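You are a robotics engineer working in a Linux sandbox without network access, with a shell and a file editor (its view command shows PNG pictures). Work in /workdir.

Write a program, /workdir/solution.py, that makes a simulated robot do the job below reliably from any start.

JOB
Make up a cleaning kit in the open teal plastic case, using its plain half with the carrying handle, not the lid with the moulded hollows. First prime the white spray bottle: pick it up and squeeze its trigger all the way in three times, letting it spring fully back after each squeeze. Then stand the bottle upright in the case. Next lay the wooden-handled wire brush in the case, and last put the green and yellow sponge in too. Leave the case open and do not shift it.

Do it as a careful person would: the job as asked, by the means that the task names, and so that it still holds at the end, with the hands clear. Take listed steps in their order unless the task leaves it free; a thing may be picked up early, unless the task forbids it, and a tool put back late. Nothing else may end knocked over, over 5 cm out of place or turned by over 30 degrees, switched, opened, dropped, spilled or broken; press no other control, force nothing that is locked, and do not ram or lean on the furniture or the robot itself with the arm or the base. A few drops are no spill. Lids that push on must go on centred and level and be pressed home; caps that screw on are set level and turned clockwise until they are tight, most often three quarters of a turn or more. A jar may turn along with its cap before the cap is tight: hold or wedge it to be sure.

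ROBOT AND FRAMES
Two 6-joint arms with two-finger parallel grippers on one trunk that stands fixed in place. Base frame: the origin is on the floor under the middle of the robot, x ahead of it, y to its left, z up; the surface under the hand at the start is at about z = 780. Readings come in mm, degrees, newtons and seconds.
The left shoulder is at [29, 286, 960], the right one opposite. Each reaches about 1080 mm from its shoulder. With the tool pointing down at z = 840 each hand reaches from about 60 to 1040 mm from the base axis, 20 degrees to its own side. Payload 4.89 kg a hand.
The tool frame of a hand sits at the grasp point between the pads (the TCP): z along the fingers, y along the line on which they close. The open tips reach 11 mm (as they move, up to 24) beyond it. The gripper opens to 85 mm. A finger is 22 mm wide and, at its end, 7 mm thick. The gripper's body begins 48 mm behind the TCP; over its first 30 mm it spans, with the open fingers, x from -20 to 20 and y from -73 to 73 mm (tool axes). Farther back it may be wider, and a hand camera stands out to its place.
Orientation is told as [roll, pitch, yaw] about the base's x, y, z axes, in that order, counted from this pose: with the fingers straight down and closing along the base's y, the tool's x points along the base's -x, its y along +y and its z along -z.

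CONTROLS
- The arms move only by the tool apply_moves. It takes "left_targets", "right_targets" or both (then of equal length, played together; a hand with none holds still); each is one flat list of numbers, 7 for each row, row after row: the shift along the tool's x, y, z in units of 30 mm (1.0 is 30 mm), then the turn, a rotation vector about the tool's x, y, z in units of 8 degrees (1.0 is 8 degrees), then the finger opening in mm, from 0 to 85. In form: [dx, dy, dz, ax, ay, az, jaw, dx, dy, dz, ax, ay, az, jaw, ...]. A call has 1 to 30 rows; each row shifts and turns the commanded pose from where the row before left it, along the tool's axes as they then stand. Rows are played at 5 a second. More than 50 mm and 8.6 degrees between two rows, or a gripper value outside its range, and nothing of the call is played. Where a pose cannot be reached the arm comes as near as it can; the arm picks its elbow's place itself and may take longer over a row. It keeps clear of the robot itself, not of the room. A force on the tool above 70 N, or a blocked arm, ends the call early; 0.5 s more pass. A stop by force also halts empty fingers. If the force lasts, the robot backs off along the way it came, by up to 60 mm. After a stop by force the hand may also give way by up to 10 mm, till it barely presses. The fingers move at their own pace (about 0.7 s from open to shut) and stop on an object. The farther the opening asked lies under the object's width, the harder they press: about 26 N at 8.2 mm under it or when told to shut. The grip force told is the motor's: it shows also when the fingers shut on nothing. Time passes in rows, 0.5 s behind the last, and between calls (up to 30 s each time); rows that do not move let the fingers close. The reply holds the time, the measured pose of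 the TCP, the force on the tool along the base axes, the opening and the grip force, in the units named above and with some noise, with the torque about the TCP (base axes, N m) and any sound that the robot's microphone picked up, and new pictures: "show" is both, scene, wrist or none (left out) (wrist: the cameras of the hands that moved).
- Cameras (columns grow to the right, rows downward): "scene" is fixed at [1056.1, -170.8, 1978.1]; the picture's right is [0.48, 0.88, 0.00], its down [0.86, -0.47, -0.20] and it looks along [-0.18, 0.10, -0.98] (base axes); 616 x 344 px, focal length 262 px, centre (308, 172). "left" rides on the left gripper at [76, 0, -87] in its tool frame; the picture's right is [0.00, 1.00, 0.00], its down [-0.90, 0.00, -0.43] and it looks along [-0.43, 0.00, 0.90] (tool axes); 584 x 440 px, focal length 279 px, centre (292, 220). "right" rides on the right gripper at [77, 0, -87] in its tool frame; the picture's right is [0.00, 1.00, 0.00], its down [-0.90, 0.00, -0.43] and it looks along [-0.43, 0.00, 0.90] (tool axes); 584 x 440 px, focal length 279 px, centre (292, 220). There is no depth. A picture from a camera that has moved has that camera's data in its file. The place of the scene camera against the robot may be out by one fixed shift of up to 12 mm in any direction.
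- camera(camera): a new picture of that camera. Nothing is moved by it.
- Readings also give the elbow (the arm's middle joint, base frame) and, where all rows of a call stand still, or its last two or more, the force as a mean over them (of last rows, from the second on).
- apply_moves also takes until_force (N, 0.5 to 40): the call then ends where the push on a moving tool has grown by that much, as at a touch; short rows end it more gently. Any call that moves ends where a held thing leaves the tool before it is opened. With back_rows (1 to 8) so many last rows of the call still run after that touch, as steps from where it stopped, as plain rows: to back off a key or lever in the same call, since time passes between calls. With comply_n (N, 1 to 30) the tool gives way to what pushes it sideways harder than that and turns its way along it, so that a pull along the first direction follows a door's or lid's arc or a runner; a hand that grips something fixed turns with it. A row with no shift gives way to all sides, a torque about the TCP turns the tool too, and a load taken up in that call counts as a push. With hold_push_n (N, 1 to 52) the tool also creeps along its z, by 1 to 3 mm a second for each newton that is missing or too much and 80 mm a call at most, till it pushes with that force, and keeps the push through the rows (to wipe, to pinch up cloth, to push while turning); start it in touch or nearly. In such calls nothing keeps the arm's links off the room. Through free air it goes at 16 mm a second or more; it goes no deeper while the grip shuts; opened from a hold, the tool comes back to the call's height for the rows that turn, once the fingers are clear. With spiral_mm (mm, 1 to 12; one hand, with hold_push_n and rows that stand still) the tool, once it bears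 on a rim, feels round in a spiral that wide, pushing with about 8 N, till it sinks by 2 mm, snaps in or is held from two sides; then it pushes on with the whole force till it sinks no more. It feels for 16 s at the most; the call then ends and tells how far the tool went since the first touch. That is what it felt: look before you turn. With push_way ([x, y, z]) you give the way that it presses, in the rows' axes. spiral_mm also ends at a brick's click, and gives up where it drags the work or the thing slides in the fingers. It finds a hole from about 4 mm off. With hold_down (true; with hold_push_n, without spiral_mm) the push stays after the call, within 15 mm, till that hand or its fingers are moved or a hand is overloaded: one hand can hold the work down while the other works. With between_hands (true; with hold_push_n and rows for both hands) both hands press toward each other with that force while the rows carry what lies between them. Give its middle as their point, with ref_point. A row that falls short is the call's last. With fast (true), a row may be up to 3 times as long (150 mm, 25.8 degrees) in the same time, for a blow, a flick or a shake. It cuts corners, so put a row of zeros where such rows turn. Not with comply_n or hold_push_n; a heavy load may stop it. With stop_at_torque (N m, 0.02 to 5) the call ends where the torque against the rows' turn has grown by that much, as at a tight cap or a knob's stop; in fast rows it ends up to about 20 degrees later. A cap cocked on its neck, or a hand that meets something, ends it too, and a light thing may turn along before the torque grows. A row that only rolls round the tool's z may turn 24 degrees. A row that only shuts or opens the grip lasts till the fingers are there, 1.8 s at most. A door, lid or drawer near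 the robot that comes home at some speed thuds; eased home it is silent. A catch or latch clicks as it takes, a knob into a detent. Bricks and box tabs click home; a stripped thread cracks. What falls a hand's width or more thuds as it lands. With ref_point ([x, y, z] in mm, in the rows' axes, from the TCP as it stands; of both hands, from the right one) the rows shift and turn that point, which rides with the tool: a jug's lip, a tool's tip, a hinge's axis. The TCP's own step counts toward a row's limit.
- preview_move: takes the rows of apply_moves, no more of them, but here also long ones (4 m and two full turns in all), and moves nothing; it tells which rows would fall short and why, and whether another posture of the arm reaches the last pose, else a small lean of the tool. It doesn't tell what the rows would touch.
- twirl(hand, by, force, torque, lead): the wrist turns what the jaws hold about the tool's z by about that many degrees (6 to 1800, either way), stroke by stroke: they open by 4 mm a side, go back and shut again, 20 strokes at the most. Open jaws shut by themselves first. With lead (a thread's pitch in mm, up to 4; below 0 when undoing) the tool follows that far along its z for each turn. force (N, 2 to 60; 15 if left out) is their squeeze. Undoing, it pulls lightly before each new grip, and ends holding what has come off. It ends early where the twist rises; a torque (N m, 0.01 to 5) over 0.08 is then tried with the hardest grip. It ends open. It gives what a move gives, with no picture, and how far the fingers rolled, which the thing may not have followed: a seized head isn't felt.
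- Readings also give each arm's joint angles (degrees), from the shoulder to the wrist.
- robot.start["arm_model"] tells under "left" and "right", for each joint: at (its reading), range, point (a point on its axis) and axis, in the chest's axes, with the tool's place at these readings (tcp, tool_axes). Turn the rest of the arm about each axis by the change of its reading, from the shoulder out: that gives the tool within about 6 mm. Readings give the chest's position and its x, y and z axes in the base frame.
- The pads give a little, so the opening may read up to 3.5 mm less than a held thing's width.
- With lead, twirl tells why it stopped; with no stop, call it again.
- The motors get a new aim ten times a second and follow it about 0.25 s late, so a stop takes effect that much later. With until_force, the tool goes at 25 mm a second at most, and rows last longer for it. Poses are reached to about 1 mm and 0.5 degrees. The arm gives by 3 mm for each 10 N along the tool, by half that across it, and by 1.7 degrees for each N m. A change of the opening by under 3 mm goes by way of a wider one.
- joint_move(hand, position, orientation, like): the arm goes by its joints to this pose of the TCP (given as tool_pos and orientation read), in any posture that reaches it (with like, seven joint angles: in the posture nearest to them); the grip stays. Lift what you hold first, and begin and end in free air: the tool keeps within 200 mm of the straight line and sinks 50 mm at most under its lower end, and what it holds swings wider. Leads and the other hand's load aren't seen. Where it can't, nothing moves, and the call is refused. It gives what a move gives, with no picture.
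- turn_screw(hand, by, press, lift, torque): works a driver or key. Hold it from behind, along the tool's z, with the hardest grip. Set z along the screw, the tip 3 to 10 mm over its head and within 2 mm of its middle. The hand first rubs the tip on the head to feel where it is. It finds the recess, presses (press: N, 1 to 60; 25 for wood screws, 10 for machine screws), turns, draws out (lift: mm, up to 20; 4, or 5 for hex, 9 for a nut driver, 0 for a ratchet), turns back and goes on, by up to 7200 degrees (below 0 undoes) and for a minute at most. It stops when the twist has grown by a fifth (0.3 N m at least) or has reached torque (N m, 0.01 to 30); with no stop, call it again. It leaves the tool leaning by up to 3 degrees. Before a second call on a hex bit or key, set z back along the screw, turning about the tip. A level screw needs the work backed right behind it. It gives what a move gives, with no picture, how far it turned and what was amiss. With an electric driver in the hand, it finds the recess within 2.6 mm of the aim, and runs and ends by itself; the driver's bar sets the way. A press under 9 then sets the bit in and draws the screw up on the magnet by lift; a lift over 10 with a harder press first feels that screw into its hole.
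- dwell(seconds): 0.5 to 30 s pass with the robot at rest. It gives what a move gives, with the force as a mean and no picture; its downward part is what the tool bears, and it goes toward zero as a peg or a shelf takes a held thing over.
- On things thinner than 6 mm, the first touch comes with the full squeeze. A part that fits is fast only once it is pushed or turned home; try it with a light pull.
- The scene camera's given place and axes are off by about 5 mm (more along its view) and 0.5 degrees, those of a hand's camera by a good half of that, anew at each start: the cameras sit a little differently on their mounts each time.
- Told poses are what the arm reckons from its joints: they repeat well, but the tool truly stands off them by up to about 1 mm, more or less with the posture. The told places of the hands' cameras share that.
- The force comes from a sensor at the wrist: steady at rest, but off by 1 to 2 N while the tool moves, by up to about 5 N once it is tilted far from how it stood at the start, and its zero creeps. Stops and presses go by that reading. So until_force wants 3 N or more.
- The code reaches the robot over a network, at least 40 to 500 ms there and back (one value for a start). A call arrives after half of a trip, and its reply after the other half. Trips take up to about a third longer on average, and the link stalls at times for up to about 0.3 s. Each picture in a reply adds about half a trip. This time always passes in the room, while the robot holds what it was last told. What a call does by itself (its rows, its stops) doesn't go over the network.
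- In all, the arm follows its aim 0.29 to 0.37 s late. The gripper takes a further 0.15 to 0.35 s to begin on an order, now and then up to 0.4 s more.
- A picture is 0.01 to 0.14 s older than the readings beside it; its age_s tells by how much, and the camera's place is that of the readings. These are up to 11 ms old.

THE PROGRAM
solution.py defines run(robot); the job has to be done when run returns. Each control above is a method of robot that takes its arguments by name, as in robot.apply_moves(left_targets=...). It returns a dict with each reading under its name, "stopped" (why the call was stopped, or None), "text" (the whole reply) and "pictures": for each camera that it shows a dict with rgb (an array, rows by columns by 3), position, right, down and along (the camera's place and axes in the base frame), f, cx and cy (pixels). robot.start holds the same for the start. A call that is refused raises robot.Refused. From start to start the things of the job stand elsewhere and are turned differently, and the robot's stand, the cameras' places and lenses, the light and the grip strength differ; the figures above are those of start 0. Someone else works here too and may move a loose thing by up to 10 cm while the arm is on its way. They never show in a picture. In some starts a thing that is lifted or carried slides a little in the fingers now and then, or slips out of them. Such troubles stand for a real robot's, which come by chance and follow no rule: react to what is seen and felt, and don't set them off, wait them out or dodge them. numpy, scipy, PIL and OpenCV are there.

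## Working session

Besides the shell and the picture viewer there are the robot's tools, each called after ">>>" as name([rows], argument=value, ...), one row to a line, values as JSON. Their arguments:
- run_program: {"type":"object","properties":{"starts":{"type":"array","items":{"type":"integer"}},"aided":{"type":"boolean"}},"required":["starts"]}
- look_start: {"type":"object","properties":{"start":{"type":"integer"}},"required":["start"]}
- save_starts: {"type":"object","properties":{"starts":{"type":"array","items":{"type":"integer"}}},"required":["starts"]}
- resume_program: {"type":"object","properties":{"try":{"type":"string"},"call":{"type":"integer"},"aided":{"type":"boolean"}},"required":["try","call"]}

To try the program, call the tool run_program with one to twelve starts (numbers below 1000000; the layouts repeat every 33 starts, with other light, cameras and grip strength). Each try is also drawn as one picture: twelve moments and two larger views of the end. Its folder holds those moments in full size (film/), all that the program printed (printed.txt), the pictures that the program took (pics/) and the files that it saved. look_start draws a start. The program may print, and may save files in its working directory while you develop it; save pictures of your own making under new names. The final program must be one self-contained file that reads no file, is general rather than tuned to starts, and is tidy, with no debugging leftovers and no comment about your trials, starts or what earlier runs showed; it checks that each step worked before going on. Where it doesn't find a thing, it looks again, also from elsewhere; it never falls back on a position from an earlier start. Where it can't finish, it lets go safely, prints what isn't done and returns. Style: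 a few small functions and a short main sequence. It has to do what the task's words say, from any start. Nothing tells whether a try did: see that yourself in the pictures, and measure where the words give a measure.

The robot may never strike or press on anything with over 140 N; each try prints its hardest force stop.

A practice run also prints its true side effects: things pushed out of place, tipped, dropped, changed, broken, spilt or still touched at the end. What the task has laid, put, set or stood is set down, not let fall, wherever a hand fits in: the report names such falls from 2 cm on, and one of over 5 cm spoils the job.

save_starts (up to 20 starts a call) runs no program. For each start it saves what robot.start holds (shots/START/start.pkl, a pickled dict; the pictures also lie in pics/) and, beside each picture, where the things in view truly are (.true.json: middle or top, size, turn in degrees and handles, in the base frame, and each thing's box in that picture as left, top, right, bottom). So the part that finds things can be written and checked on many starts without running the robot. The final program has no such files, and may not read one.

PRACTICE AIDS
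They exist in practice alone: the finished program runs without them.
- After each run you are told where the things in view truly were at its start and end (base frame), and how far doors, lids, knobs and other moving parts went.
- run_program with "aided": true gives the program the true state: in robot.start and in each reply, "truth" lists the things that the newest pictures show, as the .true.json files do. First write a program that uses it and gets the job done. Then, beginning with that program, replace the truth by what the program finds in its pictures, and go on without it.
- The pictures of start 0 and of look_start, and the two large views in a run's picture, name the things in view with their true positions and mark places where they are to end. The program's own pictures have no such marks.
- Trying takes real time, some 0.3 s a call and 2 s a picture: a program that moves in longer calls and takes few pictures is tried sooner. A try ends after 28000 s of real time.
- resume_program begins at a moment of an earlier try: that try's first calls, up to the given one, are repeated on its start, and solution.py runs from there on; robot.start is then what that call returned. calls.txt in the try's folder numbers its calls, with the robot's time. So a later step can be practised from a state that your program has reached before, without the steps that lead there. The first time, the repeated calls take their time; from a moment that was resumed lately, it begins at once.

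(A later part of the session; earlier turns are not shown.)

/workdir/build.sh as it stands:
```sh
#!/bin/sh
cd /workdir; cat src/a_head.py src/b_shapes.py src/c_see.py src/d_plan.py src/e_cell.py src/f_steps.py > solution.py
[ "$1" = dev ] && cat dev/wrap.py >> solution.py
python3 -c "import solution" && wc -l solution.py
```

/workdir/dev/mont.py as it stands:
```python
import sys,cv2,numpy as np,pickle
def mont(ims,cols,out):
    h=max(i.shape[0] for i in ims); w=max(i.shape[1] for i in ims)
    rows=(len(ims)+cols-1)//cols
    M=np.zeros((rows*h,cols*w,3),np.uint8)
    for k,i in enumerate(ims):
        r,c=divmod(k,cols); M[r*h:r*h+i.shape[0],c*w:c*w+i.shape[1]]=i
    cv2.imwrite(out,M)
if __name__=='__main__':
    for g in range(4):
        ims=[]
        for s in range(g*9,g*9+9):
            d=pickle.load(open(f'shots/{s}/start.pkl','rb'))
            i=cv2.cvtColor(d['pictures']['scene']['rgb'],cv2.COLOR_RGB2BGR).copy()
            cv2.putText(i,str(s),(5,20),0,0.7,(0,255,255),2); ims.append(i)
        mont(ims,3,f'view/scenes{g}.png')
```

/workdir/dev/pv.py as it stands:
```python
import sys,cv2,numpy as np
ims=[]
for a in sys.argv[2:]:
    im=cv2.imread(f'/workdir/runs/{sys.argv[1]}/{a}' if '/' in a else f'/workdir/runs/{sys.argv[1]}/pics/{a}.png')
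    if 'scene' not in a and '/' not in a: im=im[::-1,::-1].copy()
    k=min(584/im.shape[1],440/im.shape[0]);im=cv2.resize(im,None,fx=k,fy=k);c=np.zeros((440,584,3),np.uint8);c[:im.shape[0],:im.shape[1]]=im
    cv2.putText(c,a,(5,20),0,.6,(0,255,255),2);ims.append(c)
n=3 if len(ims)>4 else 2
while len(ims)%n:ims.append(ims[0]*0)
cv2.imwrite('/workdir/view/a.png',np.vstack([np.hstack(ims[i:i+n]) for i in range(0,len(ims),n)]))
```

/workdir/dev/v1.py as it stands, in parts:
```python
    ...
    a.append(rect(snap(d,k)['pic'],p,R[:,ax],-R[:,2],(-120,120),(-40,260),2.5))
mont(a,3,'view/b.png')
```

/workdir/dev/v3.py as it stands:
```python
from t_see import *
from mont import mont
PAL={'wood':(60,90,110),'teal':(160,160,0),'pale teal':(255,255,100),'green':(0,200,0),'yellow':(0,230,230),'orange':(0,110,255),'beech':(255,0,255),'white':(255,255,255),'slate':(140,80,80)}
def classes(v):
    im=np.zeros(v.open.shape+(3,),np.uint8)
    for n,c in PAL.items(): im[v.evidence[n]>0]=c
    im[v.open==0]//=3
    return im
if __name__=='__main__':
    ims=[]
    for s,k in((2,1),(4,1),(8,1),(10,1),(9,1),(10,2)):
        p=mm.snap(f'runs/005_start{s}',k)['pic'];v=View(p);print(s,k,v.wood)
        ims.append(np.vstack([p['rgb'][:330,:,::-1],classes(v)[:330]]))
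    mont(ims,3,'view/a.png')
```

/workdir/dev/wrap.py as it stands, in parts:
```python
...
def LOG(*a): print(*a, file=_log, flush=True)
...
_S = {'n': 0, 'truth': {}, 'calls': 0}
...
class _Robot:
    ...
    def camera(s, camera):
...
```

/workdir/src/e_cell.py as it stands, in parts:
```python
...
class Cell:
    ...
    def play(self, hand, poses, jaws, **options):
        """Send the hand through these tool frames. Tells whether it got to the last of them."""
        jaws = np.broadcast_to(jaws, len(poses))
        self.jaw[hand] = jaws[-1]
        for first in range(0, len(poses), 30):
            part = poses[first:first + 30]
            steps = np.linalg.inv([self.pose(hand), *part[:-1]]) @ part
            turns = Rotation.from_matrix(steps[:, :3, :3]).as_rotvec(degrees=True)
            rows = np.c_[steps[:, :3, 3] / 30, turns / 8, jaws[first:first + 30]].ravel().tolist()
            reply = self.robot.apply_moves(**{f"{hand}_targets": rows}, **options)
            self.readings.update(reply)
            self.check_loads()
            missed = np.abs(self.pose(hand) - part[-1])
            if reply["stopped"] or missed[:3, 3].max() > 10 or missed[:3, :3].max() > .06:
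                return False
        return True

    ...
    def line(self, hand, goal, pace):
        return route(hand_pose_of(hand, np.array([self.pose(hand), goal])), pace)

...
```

```bash
cd /workdir; sed -n 1,120p runs/031_start172/calls.txt | sed 's/apply_moves/m/' | tr '\n' ';'; echo; python3 - <<'E'
import cv2,glob,numpy as np
fs=sorted(glob.glob('runs/031_start172/film/*.png'))
ims=[]
for f in fs[:8]:
    im=cv2.imread(f);h,w=im.shape[:2]
    c=im[0:int(h*.6),int(w*.45):int(w*.85)]
    c=cv2.resize(c,(400,int(400*c.shape[0]/c.shape[1])))
    for y in range(0,c.shape[0],40): cv2.line(c,(0,y),(12,y),(0,255,255),1)
    cv2.putText(c,f[-11:],(15,20),0,.6,(0,255,255),2);ims.append(c)
cv2.imwrite('view/b.png',np.vstack([np.hstack(ims[:4]),np.hstack(ims[4:])]))
E
python3 dev/pv.py 031_start172 008_right 086_right 090_right 110_right 120_right 118_scene
```

```text
1 4.2 s m;2 6.5 s m;3 6.6 s camera;4 6.8 s camera;5 7.0 s camera;6 11.1 s m;7 11.1 s camera;8 26.8 s m;9 33.6 s m;10 35.7 s m;11 35.7 s camera;12 37.0 s m;13 41.8 s m;14 43.7 s m;15 46.3 s m;16 52.4 s m;17 53.5 s m;18 56.6 s m;19 58.2 s m;20 61.0 s m;21 61.0 s camera;22 62.4 s m;23 65.7 s m;24 67.0 s m;25 67.1 s camera;26 68.3 s m;27 73.1 s m;28 74.8 s m;29 76.3 s m;30 82.9 s m;31 89.0 s m;32 89.1 s camera;33 90.4 s m;34 96.2 s m;35 97.7 s m;36 99.2 s m;37 100.1 s m;38 101.6 s m;39 102.5 s m;40 104.6 s m;41 104.7 s camera;42 105.9 s m;43 111.8 s m;44 113.0 s m;45 114.6 s m;46 115.5 s m;47 117.0 s m;48 117.8 s m;49 120.0 s m;50 120.1 s camera;51 121.3 s m;52 127.2 s m;53 128.7 s m;54 130.2 s m;55 131.1 s m;56 132.6 s m;57 133.5 s m;58 135.6 s m;59 135.7 s camera;60 137.0 s m;61 143.1 s m;62 154.3 s m;63 155.4 s m;64 160.5 s m;65 161.8 s m;66 163.7 s m;67 163.8 s camera;68 167.0 s m;69 173.7 s m;70 173.8 s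 camera;71 175.0 s m;72 179.9 s m;73 181.6 s m;74 183.0 s m;75 191.3 s m;76 192.8 s m;77 193.8 s m;78 197.1 s m;79 198.5 s m;80 200.0 s m;81 201.1 s m;82 204.5 s m;83 205.6 s m;84 209.2 s m;85 211.1 s m;86 212.9 s m;87 213.0 s camera;88 219.9 s m;89 220.8 s m;90 222.3 s m;91 226.2 s m;92 226.3 s camera;93 226.5 s camera;94 226.7 s camera;95 229.9 s m;96 230.0 s camera;97 235.5 s m;98 239.4 s m;99 239.5 s camera;100 239.7 s camera;101 239.8 s camera;102 244.9 s m;103 244.9 s camera;104 249.4 s m;105 252.6 s m;106 252.6 s camera;107 252.8 s camera;108 253.0 s camera;109 257.4 s m;110 257.4 s camera;111 262.3 s m;112 264.6 s m;113 264.7 s camera;114 264.9 s camera;115 265.1 s camera;116 268.8 s m;117 268.8 s camera;118 274.6 s m;119 278.6 s m;120 278.6 s camera;
```

View /workdir/view/b.png

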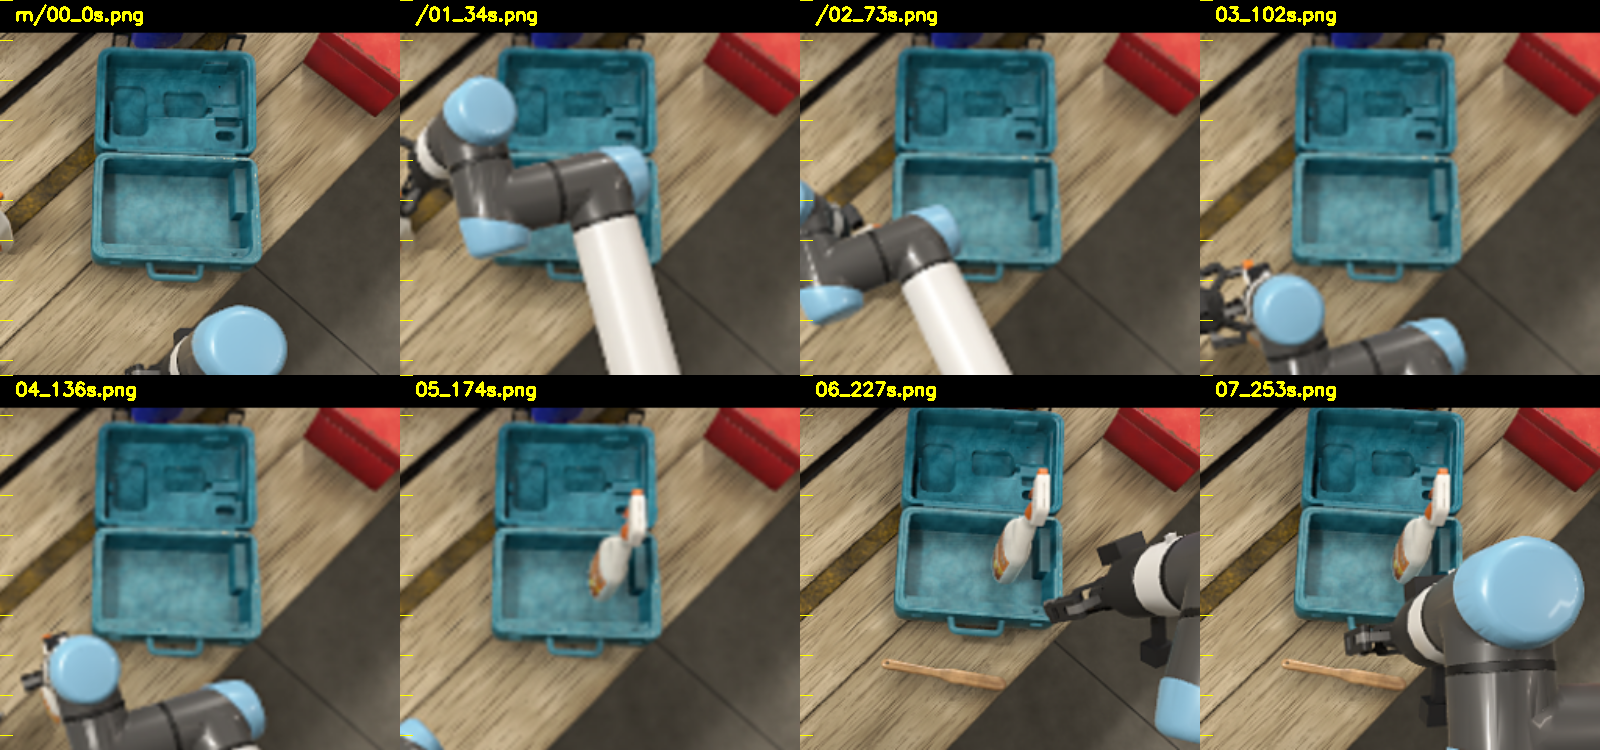

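View /workdir/view/a.png

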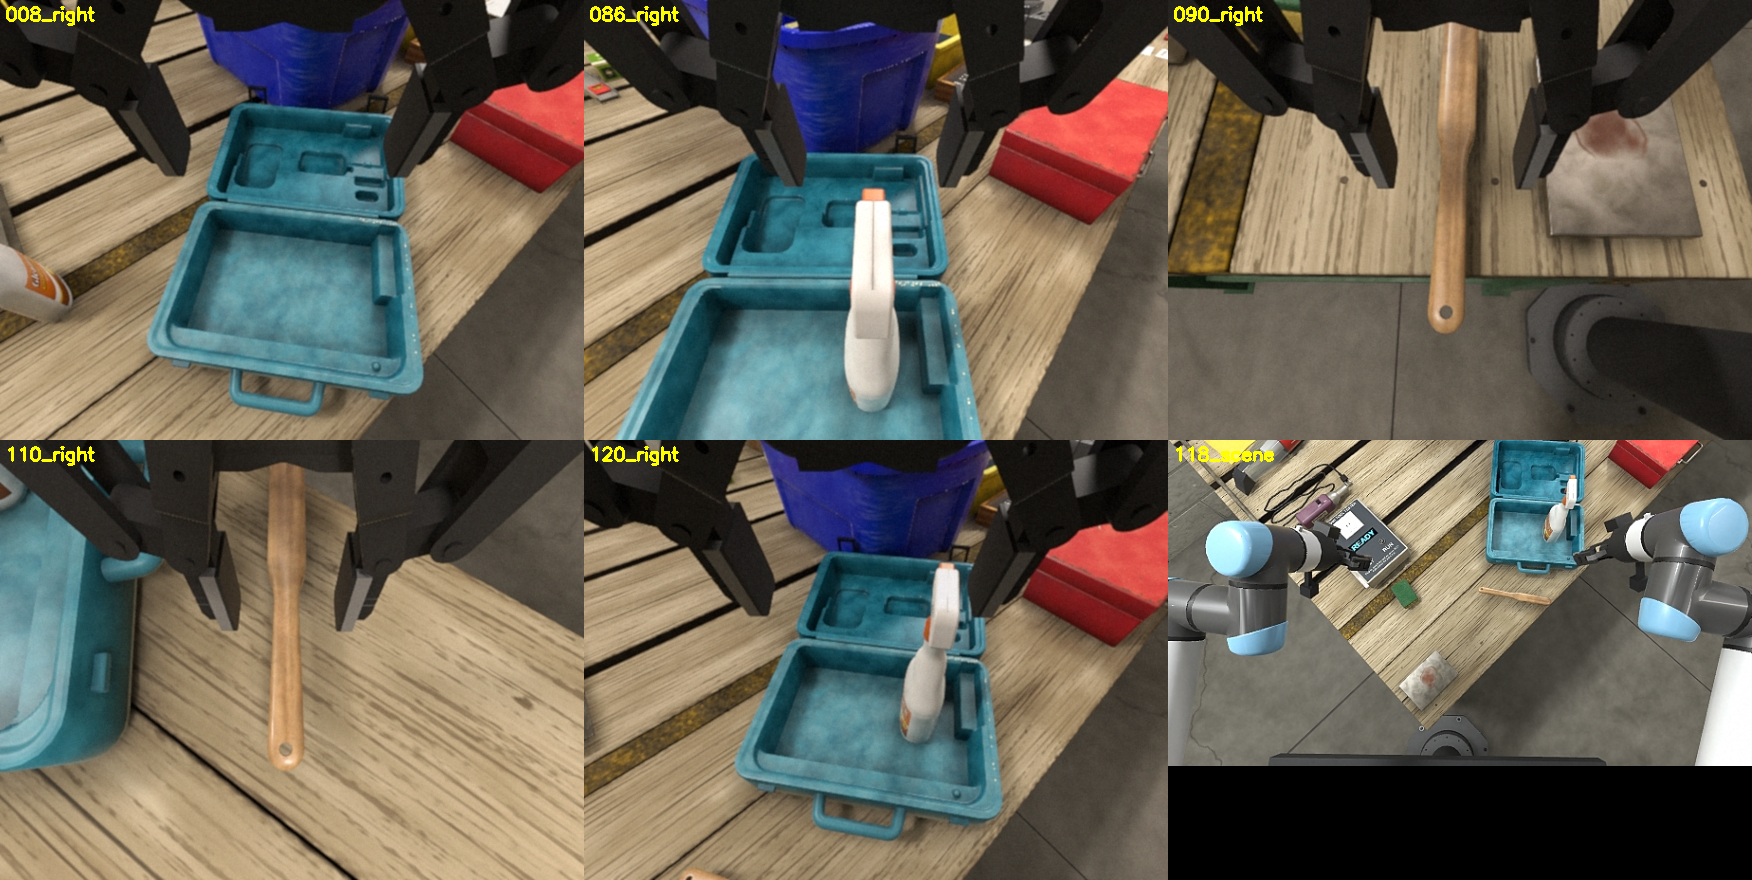

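```bash
cd /workdir; cat dev/stress_off.py | head -40; cat > dev/stress.py <<'E'
_ins = inspect_case
def inspect_case(cell):
    _ins(cell)
    LOG('THINGS', {n: p[:3, 3].round().tolist() for n, p in cell.things.items()})
    _S['k'] = _S.get('k', 0) + 1
    if _S['k'] >= 2: raise KeyboardInterrupt
_am = _Robot.apply_moves
def _am2(s, **k):
    r = _am(s, **k)
    if _S['calls'] >= 69: s.camera('scene'); _S['calls'] -= 1
    return r
_Robot.apply_moves = _am2
E
./build.sh dev
```

```text
_RNG = np.random.default_rng()
_DROPS = {'bottle': 2, 'brush': 2, 'sponge': 1}
_init = Cell.__init__
def _init2(self, robot):
    _init(self, robot); self.squeezes = 3
Cell.__init__ = _init2
_follow = Cell.follow
def _follow2(self, hand, poses, jaw=None, **options):
    if hand in self.loads and len(poses) > 8 and _DROPS[self.loads[hand][0]] > 0 and _RNG.random() < .85:
        name = self.loads[hand][0]; _DROPS[name] -= 1
        k = _RNG.integers(2, len(poses) - 1); grip = self.jaw[hand]
        _follow(self, hand, poses[:k], jaw)
        here = self.pose(hand); roll = _RNG.uniform(-50, 50) * (name != 'bottle'); pitch = _RNG.uniform(-12, 12)
        for _ in range(5):
            turn = here @ frame(roll=np.linspace(0, roll, 9)[1:], pitch=np.linspace(0, pitch, 9)[1:])
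            if self.way_room(hand, turn, self.width(hand)).min() > 5: break
            roll *= .6; pitch *= .6
        _follow(self, hand, turn, jaw)
        LOG(f'DROP {name} roll {roll:.0f} at', self.load_pose(hand)[:3, 3].round())
        load = self.loads.pop(hand)
        self.grip(hand, 85)
        _follow(self, hand, np.array([*turn[::-1][1:], here]))
        self.grip(hand, grip)
        self.loads[hand] = load
        self.check_loads()
        LOG('still held?')
        return _follow(self, hand, poses[k:], jaw)
    _follow(self, hand, poses, jaw, **options)
Cell.follow = _follow2
def _run(robot):
    cell = Cell(robot)
    for attempt in range(11):
        try:
            if attempt: let_go(cell)
            pack(cell); print("packed."); return
        except (Trouble, robot.Refused) as trouble:
            if 'no longer between' not in str(trouble): print(f"{attempt}: {trouble}.")
    print('NOT FINISHED', unpacked(cell))
1223 solution.py
```

>>> run_program(starts=[172], aided=true)

```text
start 172: the program ran to its end; ended at 258 s after 127 calls; force stops 0; side effects: none; picture: runs/032_start172/film.png
truly, at the start (base frame, mm): spray bottle middle [874.0, 59.0, 915.0], turned 54.0 degrees; spray bottle trigger middle [853.0, 29.0, 1005.0], turned to -0.0 degrees (shut 0.0, open 20.0); teal tool case top [930.0, -344.0, 788.0], turned -95.0 degrees; wire brush middle [496.0, 146.0, 800.0], turned -47.0 degrees; sponge middle [728.0, 134.0, 796.0]; tool case middle [895.0, -343.0, 816.0], turned -92.0 degrees; tester test key middle [849.0, 286.0, 852.0], slid to -0.0 (shut 0.0, open 2.0); steel surface plate middle [417.0, 35.0, 786.0], turned -45.0 degrees
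truly, at the end (base frame, mm): spray bottle middle [951.0, -422.0, 923.0], turned -167.0 degrees; spray bottle trigger middle [986.0, -414.0, 1013.0], turned to -0.0 degrees (shut 0.0, open 20.0); teal tool case top [930.0, -344.0, 788.0], turned -95.0 degrees; wire brush middle [874.0, -335.0, 808.0], turned -100.0 degrees; sponge middle [961.0, -304.0, 804.0]; tool case middle [895.0, -343.0, 816.0], turned -92.0 degrees
truly, parts that move: spray bottle trigger turns from 0 (shut) to 20 (open) degrees: -0 at the start, -0 to 20 on the way, -0 at the end; tester test key slides from 0 (shut) to 2 (open) mm: -0 at the start, -0 to -0 on the way, -0 at the end; tester run key slides from 0 (shut) to 2 (open) mm: -0 at the start, -0 to -0 on the way, -0 at the end; tool case lid turns from 0 (shut) to 175 (open) degrees: 175 at the start, 175 to 175 on the way, 175 at the end; inner tool case latch turns from 0 (shut) to 100 (open) degrees: 17 at the start, 17 to 17 on the way, 17 at the end; outer tool case latch turns from 0 (shut) to 100 (open) degrees: 17 at the start, 17 to 17 on the way, 17 at the end
dev stop
```

```bash
cd /workdir; rm dev/stress.py; cat > solution.py <<'E'
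def run(robot):
    print(robot.start["text"][:900])
    for cam in ("scene", "right"):
        r = robot.camera(camera=cam)
    r = robot.camera(camera="scene")
    for t in r.get("truth") or []:
        if t["name"] in ("wire brush", "tool case", "spray bottle"):
            print(t["name"], t["centre"], t.get("yaw"), t.get("tilt"))
E
```

```text
(no output)
```

>>> resume_program(try="031_start172", call=74, aided=true)

```text
start 172: the program ran to its end; ended at 183 s after 3 calls; force stops 0; side effects: wire brush is still touched; picture: runs/033_start172/film.png
truly, at the start (base frame, mm): spray bottle middle [874.0, 59.0, 915.0], turned 54.0 degrees; spray bottle trigger middle [853.0, 29.0, 1005.0], turned to -0.0 degrees (shut 0.0, open 20.0); teal tool case top [930.0, -344.0, 788.0], turned -95.0 degrees; wire brush middle [496.0, 146.0, 800.0], turned -47.0 degrees; sponge middle [728.0, 134.0, 796.0]; tool case middle [895.0, -343.0, 816.0], turned -92.0 degrees; tester test key middle [849.0, 286.0, 852.0], slid to -0.0 (shut 0.0, open 2.0); steel surface plate middle [417.0, 35.0, 786.0], turned -45.0 degrees
truly, at the end (base frame, mm): spray bottle middle [950.0, -414.0, 923.0], turned 178.0 degrees; spray bottle trigger middle [987.0, -415.0, 1013.0], turned to -0.0 degrees (shut 0.0, open 20.0); teal tool case top [930.0, -344.0, 788.0], turned -95.0 degrees; wire brush middle [496.0, 145.0, 850.0], turned -47.0 degrees; sponge middle [728.0, 134.0, 796.0]; tool case middle [895.0, -343.0, 816.0], turned -92.0 degrees; steel surface plate middle [417.0, 35.0, 786.0], turned -45.0 degrees; tester test key middle [849.0, 286.0, 852.0], slid to -0.0 (shut 0.0, open 2.0)
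truly, parts that move: spray bottle trigger turns from 0 (shut) to 20 (open) degrees: -0 at the start, -0 to 20 on the way, -0 at the end; tester test key slides from 0 (shut) to 2 (open) mm: -0 at the start, -0 to -0 on the way, -0 at the end; tester run key slides from 0 (shut) to 2 (open) mm: -0 at the start, -0 to -0 on the way, -0 at the end; tool case lid turns from 0 (shut) to 175 (open) degrees: 175 at the start, 175 to 175 on the way, 175 at the end; inner tool case latch turns from 0 (shut) to 100 (open) degrees: 17 at the start, 17 to 17 on the way, 17 at the end; outer tool case latch turns from 0 (shut) to 100 (open) degrees: 17 at the start, 17 to 17 on the way, 17 at the end
time: 183.0
left_tool_pos: [430.4, 480.2, 1200.1]
left_orientation: [0.2, 0.1, -0.2]
left_contact_force: [0.1, -0.3, 0.2]
left_wrist_torque: [0.05, 0.01, -0.01]
left_grip_width: 85.1
left_grasp_force: 0.1
left_joint angles: [-30.0, -18.3, 0.0, 96.7, 78.4, 90.2, -30.2]
left_elbow: [-51.9, 346.9, 1364.0]
right_tool_pos: [458.8, 185.8, 862.8]
right_orientation: [0.1, 10.3, -47.1]
right_contact_force: [0.5, -0.3, -1.2]
right_wrist_torque: [0.12, 0.13, 0.0]
right_grip_width: 20.3
right_grasp_force: 29.6
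right_joint angles: [42.5, 38.1, 0.0, 81.5, 119.7, 79.7, 89.6]
right_elbow: [249.1, -237.9, 1294.2]
right joints allow a turn about the tool's z of: [80.0, -260.0]
chest position: [0.0, 0.2, 960.0]
chest axes: [[1.0, 0.0, -0.0001], [0.0, 1.0, 0.0], [0.0001, 0.0, 1.0]]
spray bottle [950.0, -414.0, 923.0] 178.0 0
wire brush [496.0, 145.0, 850.0] -47.0 0
tool case [895.0, -343.0, 816.0] -92.0 0
```

>>> resume_program(try="031_start172", call=75, aided=true)

```text
start 172: the program ran to its end; ended at 190 s after 3 calls; force stops 0; side effects: none; picture: runs/034_start172/film.png
truly, at the start (base frame, mm): spray bottle middle [874.0, 59.0, 915.0], turned 54.0 degrees; spray bottle trigger middle [853.0, 29.0, 1005.0], turned to -0.0 degrees (shut 0.0, open 20.0); teal tool case top [930.0, -344.0, 788.0], turned -95.0 degrees; wire brush middle [496.0, 146.0, 800.0], turned -47.0 degrees; sponge middle [728.0, 134.0, 796.0]; tool case middle [895.0, -343.0, 816.0], turned -92.0 degrees; tester test key middle [849.0, 286.0, 852.0], slid to -0.0 (shut 0.0, open 2.0); steel surface plate middle [417.0, 35.0, 786.0], turned -45.0 degrees
truly, at the end (base frame, mm): spray bottle middle [950.0, -414.0, 923.0], turned 178.0 degrees; teal tool case top [930.0, -344.0, 788.0], turned -95.0 degrees; wire brush middle [637.0, -33.0, 800.0], turned -63.0 degrees; sponge middle [728.0, 134.0, 796.0]; tool case middle [895.0, -343.0, 816.0], turned -92.0 degrees; steel surface plate middle [417.0, 35.0, 786.0], turned -45.0 degrees; tester run key middle [916.0, 220.0, 852.0], slid to -0.0 (shut 0.0, open 2.0); tester test key middle [849.0, 286.0, 852.0], slid to -0.0 (shut 0.0, open 2.0)
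truly, parts that move: spray bottle trigger turns from 0 (shut) to 20 (open) degrees: -0 at the start, -0 to -0 on the way, -0 at the end; tester test key slides from 0 (shut) to 2 (open) mm: -0 at the start, -0 to -0 on the way, -0 at the end; tester run key slides from 0 (shut) to 2 (open) mm: -0 at the start, -0 to -0 on the way, -0 at the end
time: 189.4
left_tool_pos: [430.4, 480.1, 1200.1]
left_orientation: [0.1, 0.1, -0.2]
left_contact_force: [-0.1, -0.7, -0.4]
left_wrist_torque: [0.13, -0.04, 0.0]
left_grip_width: 85.1
left_grasp_force: 0.1
left_joint angles: [-30.1, -18.3, 0.0, 96.7, 78.4, 90.2, -30.3]
left_elbow: [-51.9, 346.9, 1364.0]
right_tool_pos: [708.8, -83.0, 893.1]
right_orientation: [-0.1, 10.1, -77.9]
right_contact_force: [0.5, -0.3, 1.4]
right_wrist_torque: [-0.01, 0.05, 0.02]
right_grip_width: 3.2
right_grasp_force: 0.0
right_joint angles: [13.5, 36.9, 0.0, 78.6, 115.7, 79.9, 91.4]
right_elbow: [306.1, -353.9, 1300.2]
right joints allow a turn about the tool's z of: [80.0, -260.0]
chest position: [0.2, -0.0, 960.0]
chest axes: [[1.0, -0.0002, -0.0001], [0.0002, 1.0, 0.0001], [0.0001, -0.0001, 1.0]]
stopped in row 21 (right hand): the held thing left the tool; the commanded pose is now the measured one
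spray bottle [950.0, -414.0, 923.0] 178.0 0
wire brush [637.0, -33.0, 800.0] -63.0 0
tool case [895.0, -343.0, 816.0] -92.0 0
```

>>> resume_program(try="031_start172", call=77, aided=true)

```text
start 172: the program ran to its end; ended at 194 s after 3 calls; force stops 0; side effects: wire brush is still touched; picture: runs/035_start172/film.png
truly, at the start (base frame, mm): spray bottle middle [874.0, 59.0, 915.0], turned 54.0 degrees; spray bottle trigger middle [853.0, 29.0, 1005.0], turned to -0.0 degrees (shut 0.0, open 20.0); teal tool case top [930.0, -344.0, 788.0], turned -95.0 degrees; wire brush middle [496.0, 146.0, 800.0], turned -47.0 degrees; sponge middle [728.0, 134.0, 796.0]; tool case middle [895.0, -343.0, 816.0], turned -92.0 degrees; tester test key middle [849.0, 286.0, 852.0], slid to -0.0 (shut 0.0, open 2.0); steel surface plate middle [417.0, 35.0, 786.0], turned -45.0 degrees
truly, at the end (base frame, mm): spray bottle middle [950.0, -414.0, 923.0], turned 178.0 degrees; wire brush middle [880.0, -330.0, 898.0], turned -100.0 degrees; sponge middle [728.0, 134.0, 796.0]; tool case middle [895.0, -343.0, 816.0], turned -92.0 degrees; tool case lid middle [1165.0, -354.0, 816.0], turned to 175.0 degrees (shut 0.0, open 175.0); outer tool case latch middle [1317.0, -231.0, 894.0], turned to 17.0 degrees (shut 0.0, open 100.0)
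truly, parts that move: spray bottle trigger turns from 0 (shut) to 20 (open) degrees: -0 at the start, -0 to -0 on the way, -0 at the end; tester test key slides from 0 (shut) to 2 (open) mm: -0 at the start, -0 to -0 on the way, -0 at the end; tool case lid turns from 0 (shut) to 175 (open) degrees: 175 at the start, 175 to 175 on the way, 175 at the end; outer tool case latch turns from 0 (shut) to 100 (open) degrees: 17 at the start, 17 to 17 on the way, 17 at the end
time: 193.8
left_tool_pos: [430.3, 480.2, 1200.1]
left_orientation: [0.2, 0.1, -0.2]
left_contact_force: [0.0, -0.2, 0.5]
left_wrist_torque: [0.06, -0.01, -0.01]
left_grip_width: 85.1
left_grasp_force: 0.1
left_joint angles: [-30.0, -18.3, 0.0, 96.7, 78.4, 90.2, -30.2]
left_elbow: [-51.9, 346.9, 1364.0]
right_tool_pos: [889.7, -275.8, 911.2]
right_orientation: [-0.2, 9.8, -100.0]
right_contact_force: [-0.1, -0.2, -0.8]
right_wrist_torque: [0.11, -0.01, 0.01]
right_grip_width: 20.3
right_grasp_force: 29.6
right_joint angles: [-2.1, 51.9, 0.0, 49.1, 102.1, 80.2, 98.0]
right_elbow: [394.1, -425.9, 1222.2]
right joints allow a turn about the tool's z of: [70.0, -270.0]
chest position: [0.0, 0.2, 960.0]
chest axes: [[1.0, 0.0, 0.0], [0.0, 1.0, 0.0], [0.0, 0.0, 1.0]]
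spray bottle [950.0, -414.0, 923.0] 178.0 0
wire brush [880.0, -330.0, 898.0] -100.0 0
tool case [895.0, -343.0, 816.0] -92.0 0
```

```bash
cd /workdir; ./build.sh; cmp solution.py dev/sol_030.py && echo restored; grep -c "" runs/*/log.txt | wc -l; grep -H "TRUTH tool case" runs/*/log.txt | cut -c1-200; echo; for r in 170 176 177; do echo == $r; cat runs/031_start$r/printed.txt; awk '{printf "%s %s %s;", $1,$2,substr($4,1,1)}' runs/031_start$r/calls.txt | cut -c700-2000; echo; ls runs/031_start$r/pics | grep png | tr '\n' ' '; echo; done
```

```text
1118 solution.py
restored
76

== 170
Setback: the fingers did not close properly on the brush.
The bottle is primed and the kit is packed.
;69 184.5 a;70 190.8 a;71 191.2 c;72 192.8 a;73 197.8 a;74 199.6 a;75 201.2 a;76 203.7 a;77 209.7 a;78 211.6 a;79 215.8 a;80 216.1 c;81 216.7 c;82 217.3 c;83 221.1 a;84 221.4 c;85 226.2 a;86 230.0 a;87 230.3 c;88 233.8 a;89 234.1 c;90 248.4 a;91 254.6 a;92 254.9 c;93 256.5 a;94 261.8 a;95 263.6 a;96 265.5 a;97 274.2 a;98 275.3 a;99 276.6 a;100 281.9 a;101 283.8 a;102 286.0 a;103 286.5 c;104 288.4 a;105 295.4 a;106 296.6 a;107 299.1 a;108 299.5 c;109 301.2 a;110 306.3 a;111 308.0 a;112 309.8 a;113 315.9 a;114 317.3 a;115 322.5 a;116 324.1 a;117 326.2 a;118 326.6 c;119 330.4 a;120 332.0 a;121 332.4 c;122 337.2 a;

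000_left.png 000_right.png 000_scene.png 004_left.png 005_right.png 006_scene.png 008_right.png 014_right.png 027_right.png 032_right.png 043_left.png 054_left.png 065_left.png 076_left.png 087_right.png 091_right.png 102_left.png 103_right.png 104_scene.png 106_right.png 110_left.png 112_left.png 116_right.png 129_right.png 135_right.png 146_right.png 149_right.png 
== 176
Setback: the bottle is no longer between the fingers.
Setback: the fingers did not close properly on the brush.
The bottle is primed and the kit is packed.
 c;69 170.7 a;70 176.9 a;71 189.3 a;72 190.6 a;73 196.0 a;74 197.6 a;75 199.5 a;76 199.7 c;77 204.3 a;78 211.5 a;79 211.7 c;80 213.0 a;81 218.0 a;82 219.5 a;83 220.9 a;84 223.2 a;85 228.6 a;86 230.6 a;87 232.7 a;88 232.9 c;89 233.2 c;90 233.5 c;91 238.9 a;92 239.1 c;93 243.7 a;94 246.4 a;95 246.6 c;96 249.7 a;97 249.9 c;98 264.4 a;99 271.8 a;100 272.0 c;101 273.3 a;102 278.3 a;103 280.4 a;104 281.9 a;105 292.4 a;106 296.5 a;107 297.7 a;108 302.8 a;109 304.1 a;110 306.1 a;111 306.4 c;112 308.3 a;113 313.3 a;114 315.4 a;115 315.6 c;116 316.9 a;117 321.7 a;118 323.9 a;119 325.4 a;120 331.5 a;121 332.7 a;122 337.7 a;123 339.1 a;124 341.0 a;125 341.1 c;126 344.3 a;127 345.7 a;128 345.8 c;129 350.4 a;

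000_left.png 000_right.png 000_scene.png 004_left.png 005_right.png 006_scene.png 008_right.png 013_right.png 030_left.png 031_right.png 032_scene.png 034_right.png 038_right.png 041_right.png 045_right.png 055_left.png 066_left.png 077_left.png 087_left.png 098_right.png 102_right.png 112_left.png 113_right.png 114_scene.png 116_right.png 120_left.png 122_left.png 126_right.png 139_right.png 144_right.png 155_right.png 158_right.png 
== 177
Setback: the fingers met something on the way down to the brush.
The bottle is primed and the kit is packed.
0 a;70 181.3 a;71 183.5 a;72 183.6 c;73 183.9 c;74 184.1 c;75 188.9 a;76 189.0 c;77 193.2 a;78 196.0 a;79 196.1 c;80 199.2 a;81 199.2 c;82 215.2 a;83 222.0 a;84 223.3 a;85 223.4 c;86 224.7 a;87 229.6 a;88 231.1 a;89 232.6 a;90 242.1 a;91 245.1 a;92 246.2 a;93 251.2 a;94 252.6 a;95 254.5 a;96 254.6 c;97 256.4 a;98 261.4 a;99 262.9 a;100 263.0 c;101 264.2 a;102 269.1 a;103 270.7 a;104 272.2 a;105 279.1 a;106 282.6 a;107 283.7 a;108 288.8 a;109 290.4 a;110 292.3 a;111 292.4 c;112 295.7 a;113 297.1 a;114 297.1 c;115 301.4 a;

000_left.png 000_right.png 000_scene.png 004_left.png 005_right.png 006_scene.png 008_right.png 012_left.png 013_right.png 014_scene.png 019_right.png 030_left.png 041_left.png 052_left.png 063_left.png 074_right.png 079_right.png 091_left.png 092_right.png 093_scene.png 095_right.png 099_left.png 101_left.png 106_right.png 119_right.png 124_right.png 137_right.png 140_right.png 
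```

```bash
cd /workdir; grep -B3 -A2 -E "TROUBLE in take_hold" runs/0{0,1,20,21}*/log.txt | grep -E "TROUBLE|fit" | cut -c1-190 | head -50; cat dev/snaps.py | head -30; cat dev/sv.py | head -30
```

```text
runs/011_start2/log.txt:TROUBLE in take_hold the fingers did not close properly on the fallen bottle
runs/011_start2/log.txt-TROUBLE in stand_up the fingers did not close properly on the fallen bottle
runs/011_start7/log.txt-  fit bottle~1 q0.30 a46640 at [ 384.  402. 1220.] 24 moved [ 58.2 122.7   0. ] -18.3 
runs/011_start7/log.txt:TROUBLE in take_hold the fallen bottle is not where it was expected
runs/011_start7/log.txt-TROUBLE in stand_up the fallen bottle is not where it was expected
runs/011_start7/log.txt-  fit bottle~0 q0.62 a35123 at [ 340.  529. 1182.] -11 moved [102.8 243.6  -0. ] -56.7 
runs/011_start7/log.txt:TROUBLE in take_hold the fallen bottle is not where it was expected
runs/011_start7/log.txt-TROUBLE in stand_up the fallen bottle is not where it was expected
runs/011_start7/log.txt-  fit bottle~1 q0.32 a57136 at [ 401.  390. 1240.] 16 moved [ 65.8 100.6   0. ] -20.9 
runs/011_start7/log.txt:TROUBLE in take_hold the fallen bottle is not where it was expected
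runs/011_start7/log.txt-TROUBLE in stand_up the fallen bottle is not where it was expected
runs/011_start7/log.txt-  fit bottle~1 q0.23 a50357 at [ 394.  410. 1205.] 24 moved [ 60.5 118.3   0. ] -18.7 
runs/011_start7/log.txt:TROUBLE in take_hold the fallen bottle is not where it was expected
runs/011_start7/log.txt-TROUBLE in stand_up the fallen bottle is not where it was expected
runs/011_start7/log.txt-  fit bottle~1 q0.61 a35735 at [ 339.  525. 1196.] -13 moved [107.9 242.1   0. ] -58.8 
runs/011_start7/log.txt:TROUBLE in take_hold the fallen bottle is not where it was expected
runs/011_start7/log.txt-TROUBLE in stand_up the fallen bottle is not where it was expected
runs/011_start7/log.txt-  fit bottle~1 q0.53 a33766 at [ 333.  538. 1196.] -19 moved [124.  254.1  -0. ] -66.0 
runs/011_start7/log.txt:TROUBLE in take_hold the fallen bottle is not where it was expected
runs/011_start7/log.txt-TROUBLE in stand_up the fallen bottle is not where it was expected
runs/011_start7/log.txt-  fit bottle~0 q0.59 a32968 at [ 324.  524. 1192.] -12 moved [106.5 253.    0. ] -58.8 
runs/011_start7/log.txt:TROUBLE in take_hold the fallen bottle is not where it was expected
runs/011_start7/log.txt-TROUBLE in stand_up the fallen bottle is not where it was expected
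runs/011_start7/log.txt-  fit bottle~1 q0.59 a40404 at [ 337.  488. 1225.] -2 moved [ 87.8 215.1  -0. ] -47.3 
runs/011_start7/log.txt:TROUBLE in take_hold the fallen bottle is not where it was expected
runs/011_start7/log.txt-TROUBLE in stand_up the fallen bottle is not where it was expected
runs/011_start7/log.txt-  fit bottle~1 q0.33 a46367 at [ 446.  445. 1235.] 5 moved [128.6 106.8   0. ] -36.6 
runs/011_start7/log.txt:TROUBLE in take_hold the fallen bottle is not where it was expected
runs/011_start7/log.txt-TROUBLE in stand_up the fallen bottle is not where it was expected
runs/011_start7/log.txt-  fit bottle~0 q-0.03 a32376 at [ 333.  352. 1177.] 20 moved [-28.6 123.6   0. ] -24.3 
runs/011_start7/log.txt:TROUBLE in take_hold the fallen bottle is not where it was expected
runs/011_start7/log.txt-TROUBLE in stand_up the fallen bottle is not where it was expected
runs/012_start2/log.txt-  fit brush q0.89 a12600 at [646. 439. 780.] 30 moved [  5.5 -13.2   0. ] 12.4 ERR [-5.   0.5 -0. ] yaw 0.2 pitch -0.0 truetilt 0
runs/012_start2/log.txt:TROUBLE in take_hold the brush is not where it was expected
runs/012_start2/log.txt-TROUBLE in bring_round the brush is not where it was expected
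runs/012_start2/log.txt-TROUBLE in fetch the brush is not where it was expected
runs/013_start41/log.txt-  fit brush q0.20 a13261 at [444. 176. 780.] -14 moved [-7.   0.1  0. ] 1.3 ERR [123.   -0.7   0. ] yaw 178.4 pitch -0.0 truetilt 0
runs/013_start41/log.txt:TROUBLE in take_hold the brush is not where it was expected
runs/013_start41/log.txt-TROUBLE in fetch the brush is not where it was expected
runs/013_start42/log.txt-  fit brush q-0.30 a11548 at [407. 140. 780.] -45 moved [ 9.5 -7.   0. ] 0.9 ERR [291.5 -25.7  -0. ] yaw 83.2 pitch -0.0 truetilt 0
runs/013_start42/log.txt:TROUBLE in take_hold the brush is not where it was expected
runs/013_start42/log.txt-TROUBLE in fetch the brush is not where it was expected
runs/013_start49/log.txt:TROUBLE in take_hold the fingers met something on the way down to the brush
runs/013_start49/log.txt-TROUBLE in fetch the fingers met something on the way down to the brush
runs/013_start52/log.txt-  fit bottle q-0.41 a10437 at [756. -89. 780.] -53 moved [21.1 74.3  0. ] 28.1 ERR [20.8 73.9 -0. ] yaw 27.3 pitch -0.0 truetilt 0
runs/013_start52/log.txt:TROUBLE in take_hold the bottle is not where it was expected
runs/013_start52/log.txt-TROUBLE in fetch the bottle is not where it was expected
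runs/013_start52/log.txt-  fit bottle q0.63 a26876 at [642. -75. 780.] -4 moved [-14.2 -38.3   0. ] 76.3 ERR [-12.8 -35.6  -0. ] yaw 75.6 pitch -0.0 truetilt 0
runs/013_start52/log.txt:TROUBLE in take_hold the bottle is not where it was expected
runs/013_start52/log.txt-TROUBLE in fetch the bottle is not where it was expected
import sys,glob,pickle,cv2,numpy as np
from mont import mont
d=sys.argv[1];idx=[int(a) for a in sys.argv[3:]]
fs=sorted(glob.glob(d+'/snap_*.pkl'))
ims=[]
for k,f in enumerate(fs):
    if idx and k+1 not in idx: continue
    s=pickle.load(open(f,'rb'));i=cv2.cvtColor(s['pic']['rgb'],cv2.COLOR_RGB2BGR)
    if s['cam']!='scene': i=i[::-1,::-1].copy()
    cv2.putText(i,f.split('snap_')[-1][:-4],(5,20),0,0.6,(0,255,255),2);ims.append(i)
mont(ims,3,sys.argv[2])
import sys,glob,pickle,cv2,numpy as np
sys.path.insert(0,'/workdir/dev')
from v3 import *
ims=[]
for a in sys.argv[1:]:
    r,k=a.split(':');c=k.endswith('c');k=int(k.rstrip('c'))
    s=mm.snap(f'/workdir/runs/{r}',k);v=View(s['pic'],s['wood']);v.open=s['open']
    for im in [s['pic']['rgb'][...,::-1].copy()]+([classes(v)] if c else []):
        if s['cam']!='scene':im=im[::-1,::-1].copy()
        cv2.putText(im,a,(5,20),0,.6,(0,255,255),2);ims.append(im)
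mont(ims,3 if len(ims) in(3,5,6,9) else 4 if len(ims)>6 else 2,'/workdir/view/a.png')grep: runs/021*/log.txt: No such file or directory
```

```bash
cd /workdir; python3 dev/pv.py 031_start170 091_right 116_right 104_scene 006_scene; cp view/a.png view/b.png; python3 - <<'E'
import cv2,numpy as np
def g(r,a):
    im=cv2.imread(f'/workdir/runs/031_start{r}/pics/{a}.png')
    if 'scene' not in a: im=im[::-1,::-1].copy()
    k=min(500/im.shape[1],377/im.shape[0]);im=cv2.resize(im,None,fx=k,fy=k);c=np.zeros((377,500,3),np.uint8);c[:im.shape[0],:im.shape[1]]=im
    cv2.putText(c,f'{r} {a}',(5,20),0,.6,(0,255,255),2);return c
rows=[[g(170,'091_right'),g(170,'006_scene'),g(170,'104_scene')],[g(176,'102_right'),g(176,'006_scene'),g(176,'114_scene')],[g(177,'079_right'),g(177,'006_scene'),g(177,'093_scene')]]
cv2.imwrite('/workdir/view/a.png',np.vstack([np.hstack(r) for r in rows]))
E
grep -h "TRUTH" runs/0{07,08,09,10,12,13,14,15,16,17,18,19,20}*/log.txt 2>/dev/null | wc -l
```

```text
184
```

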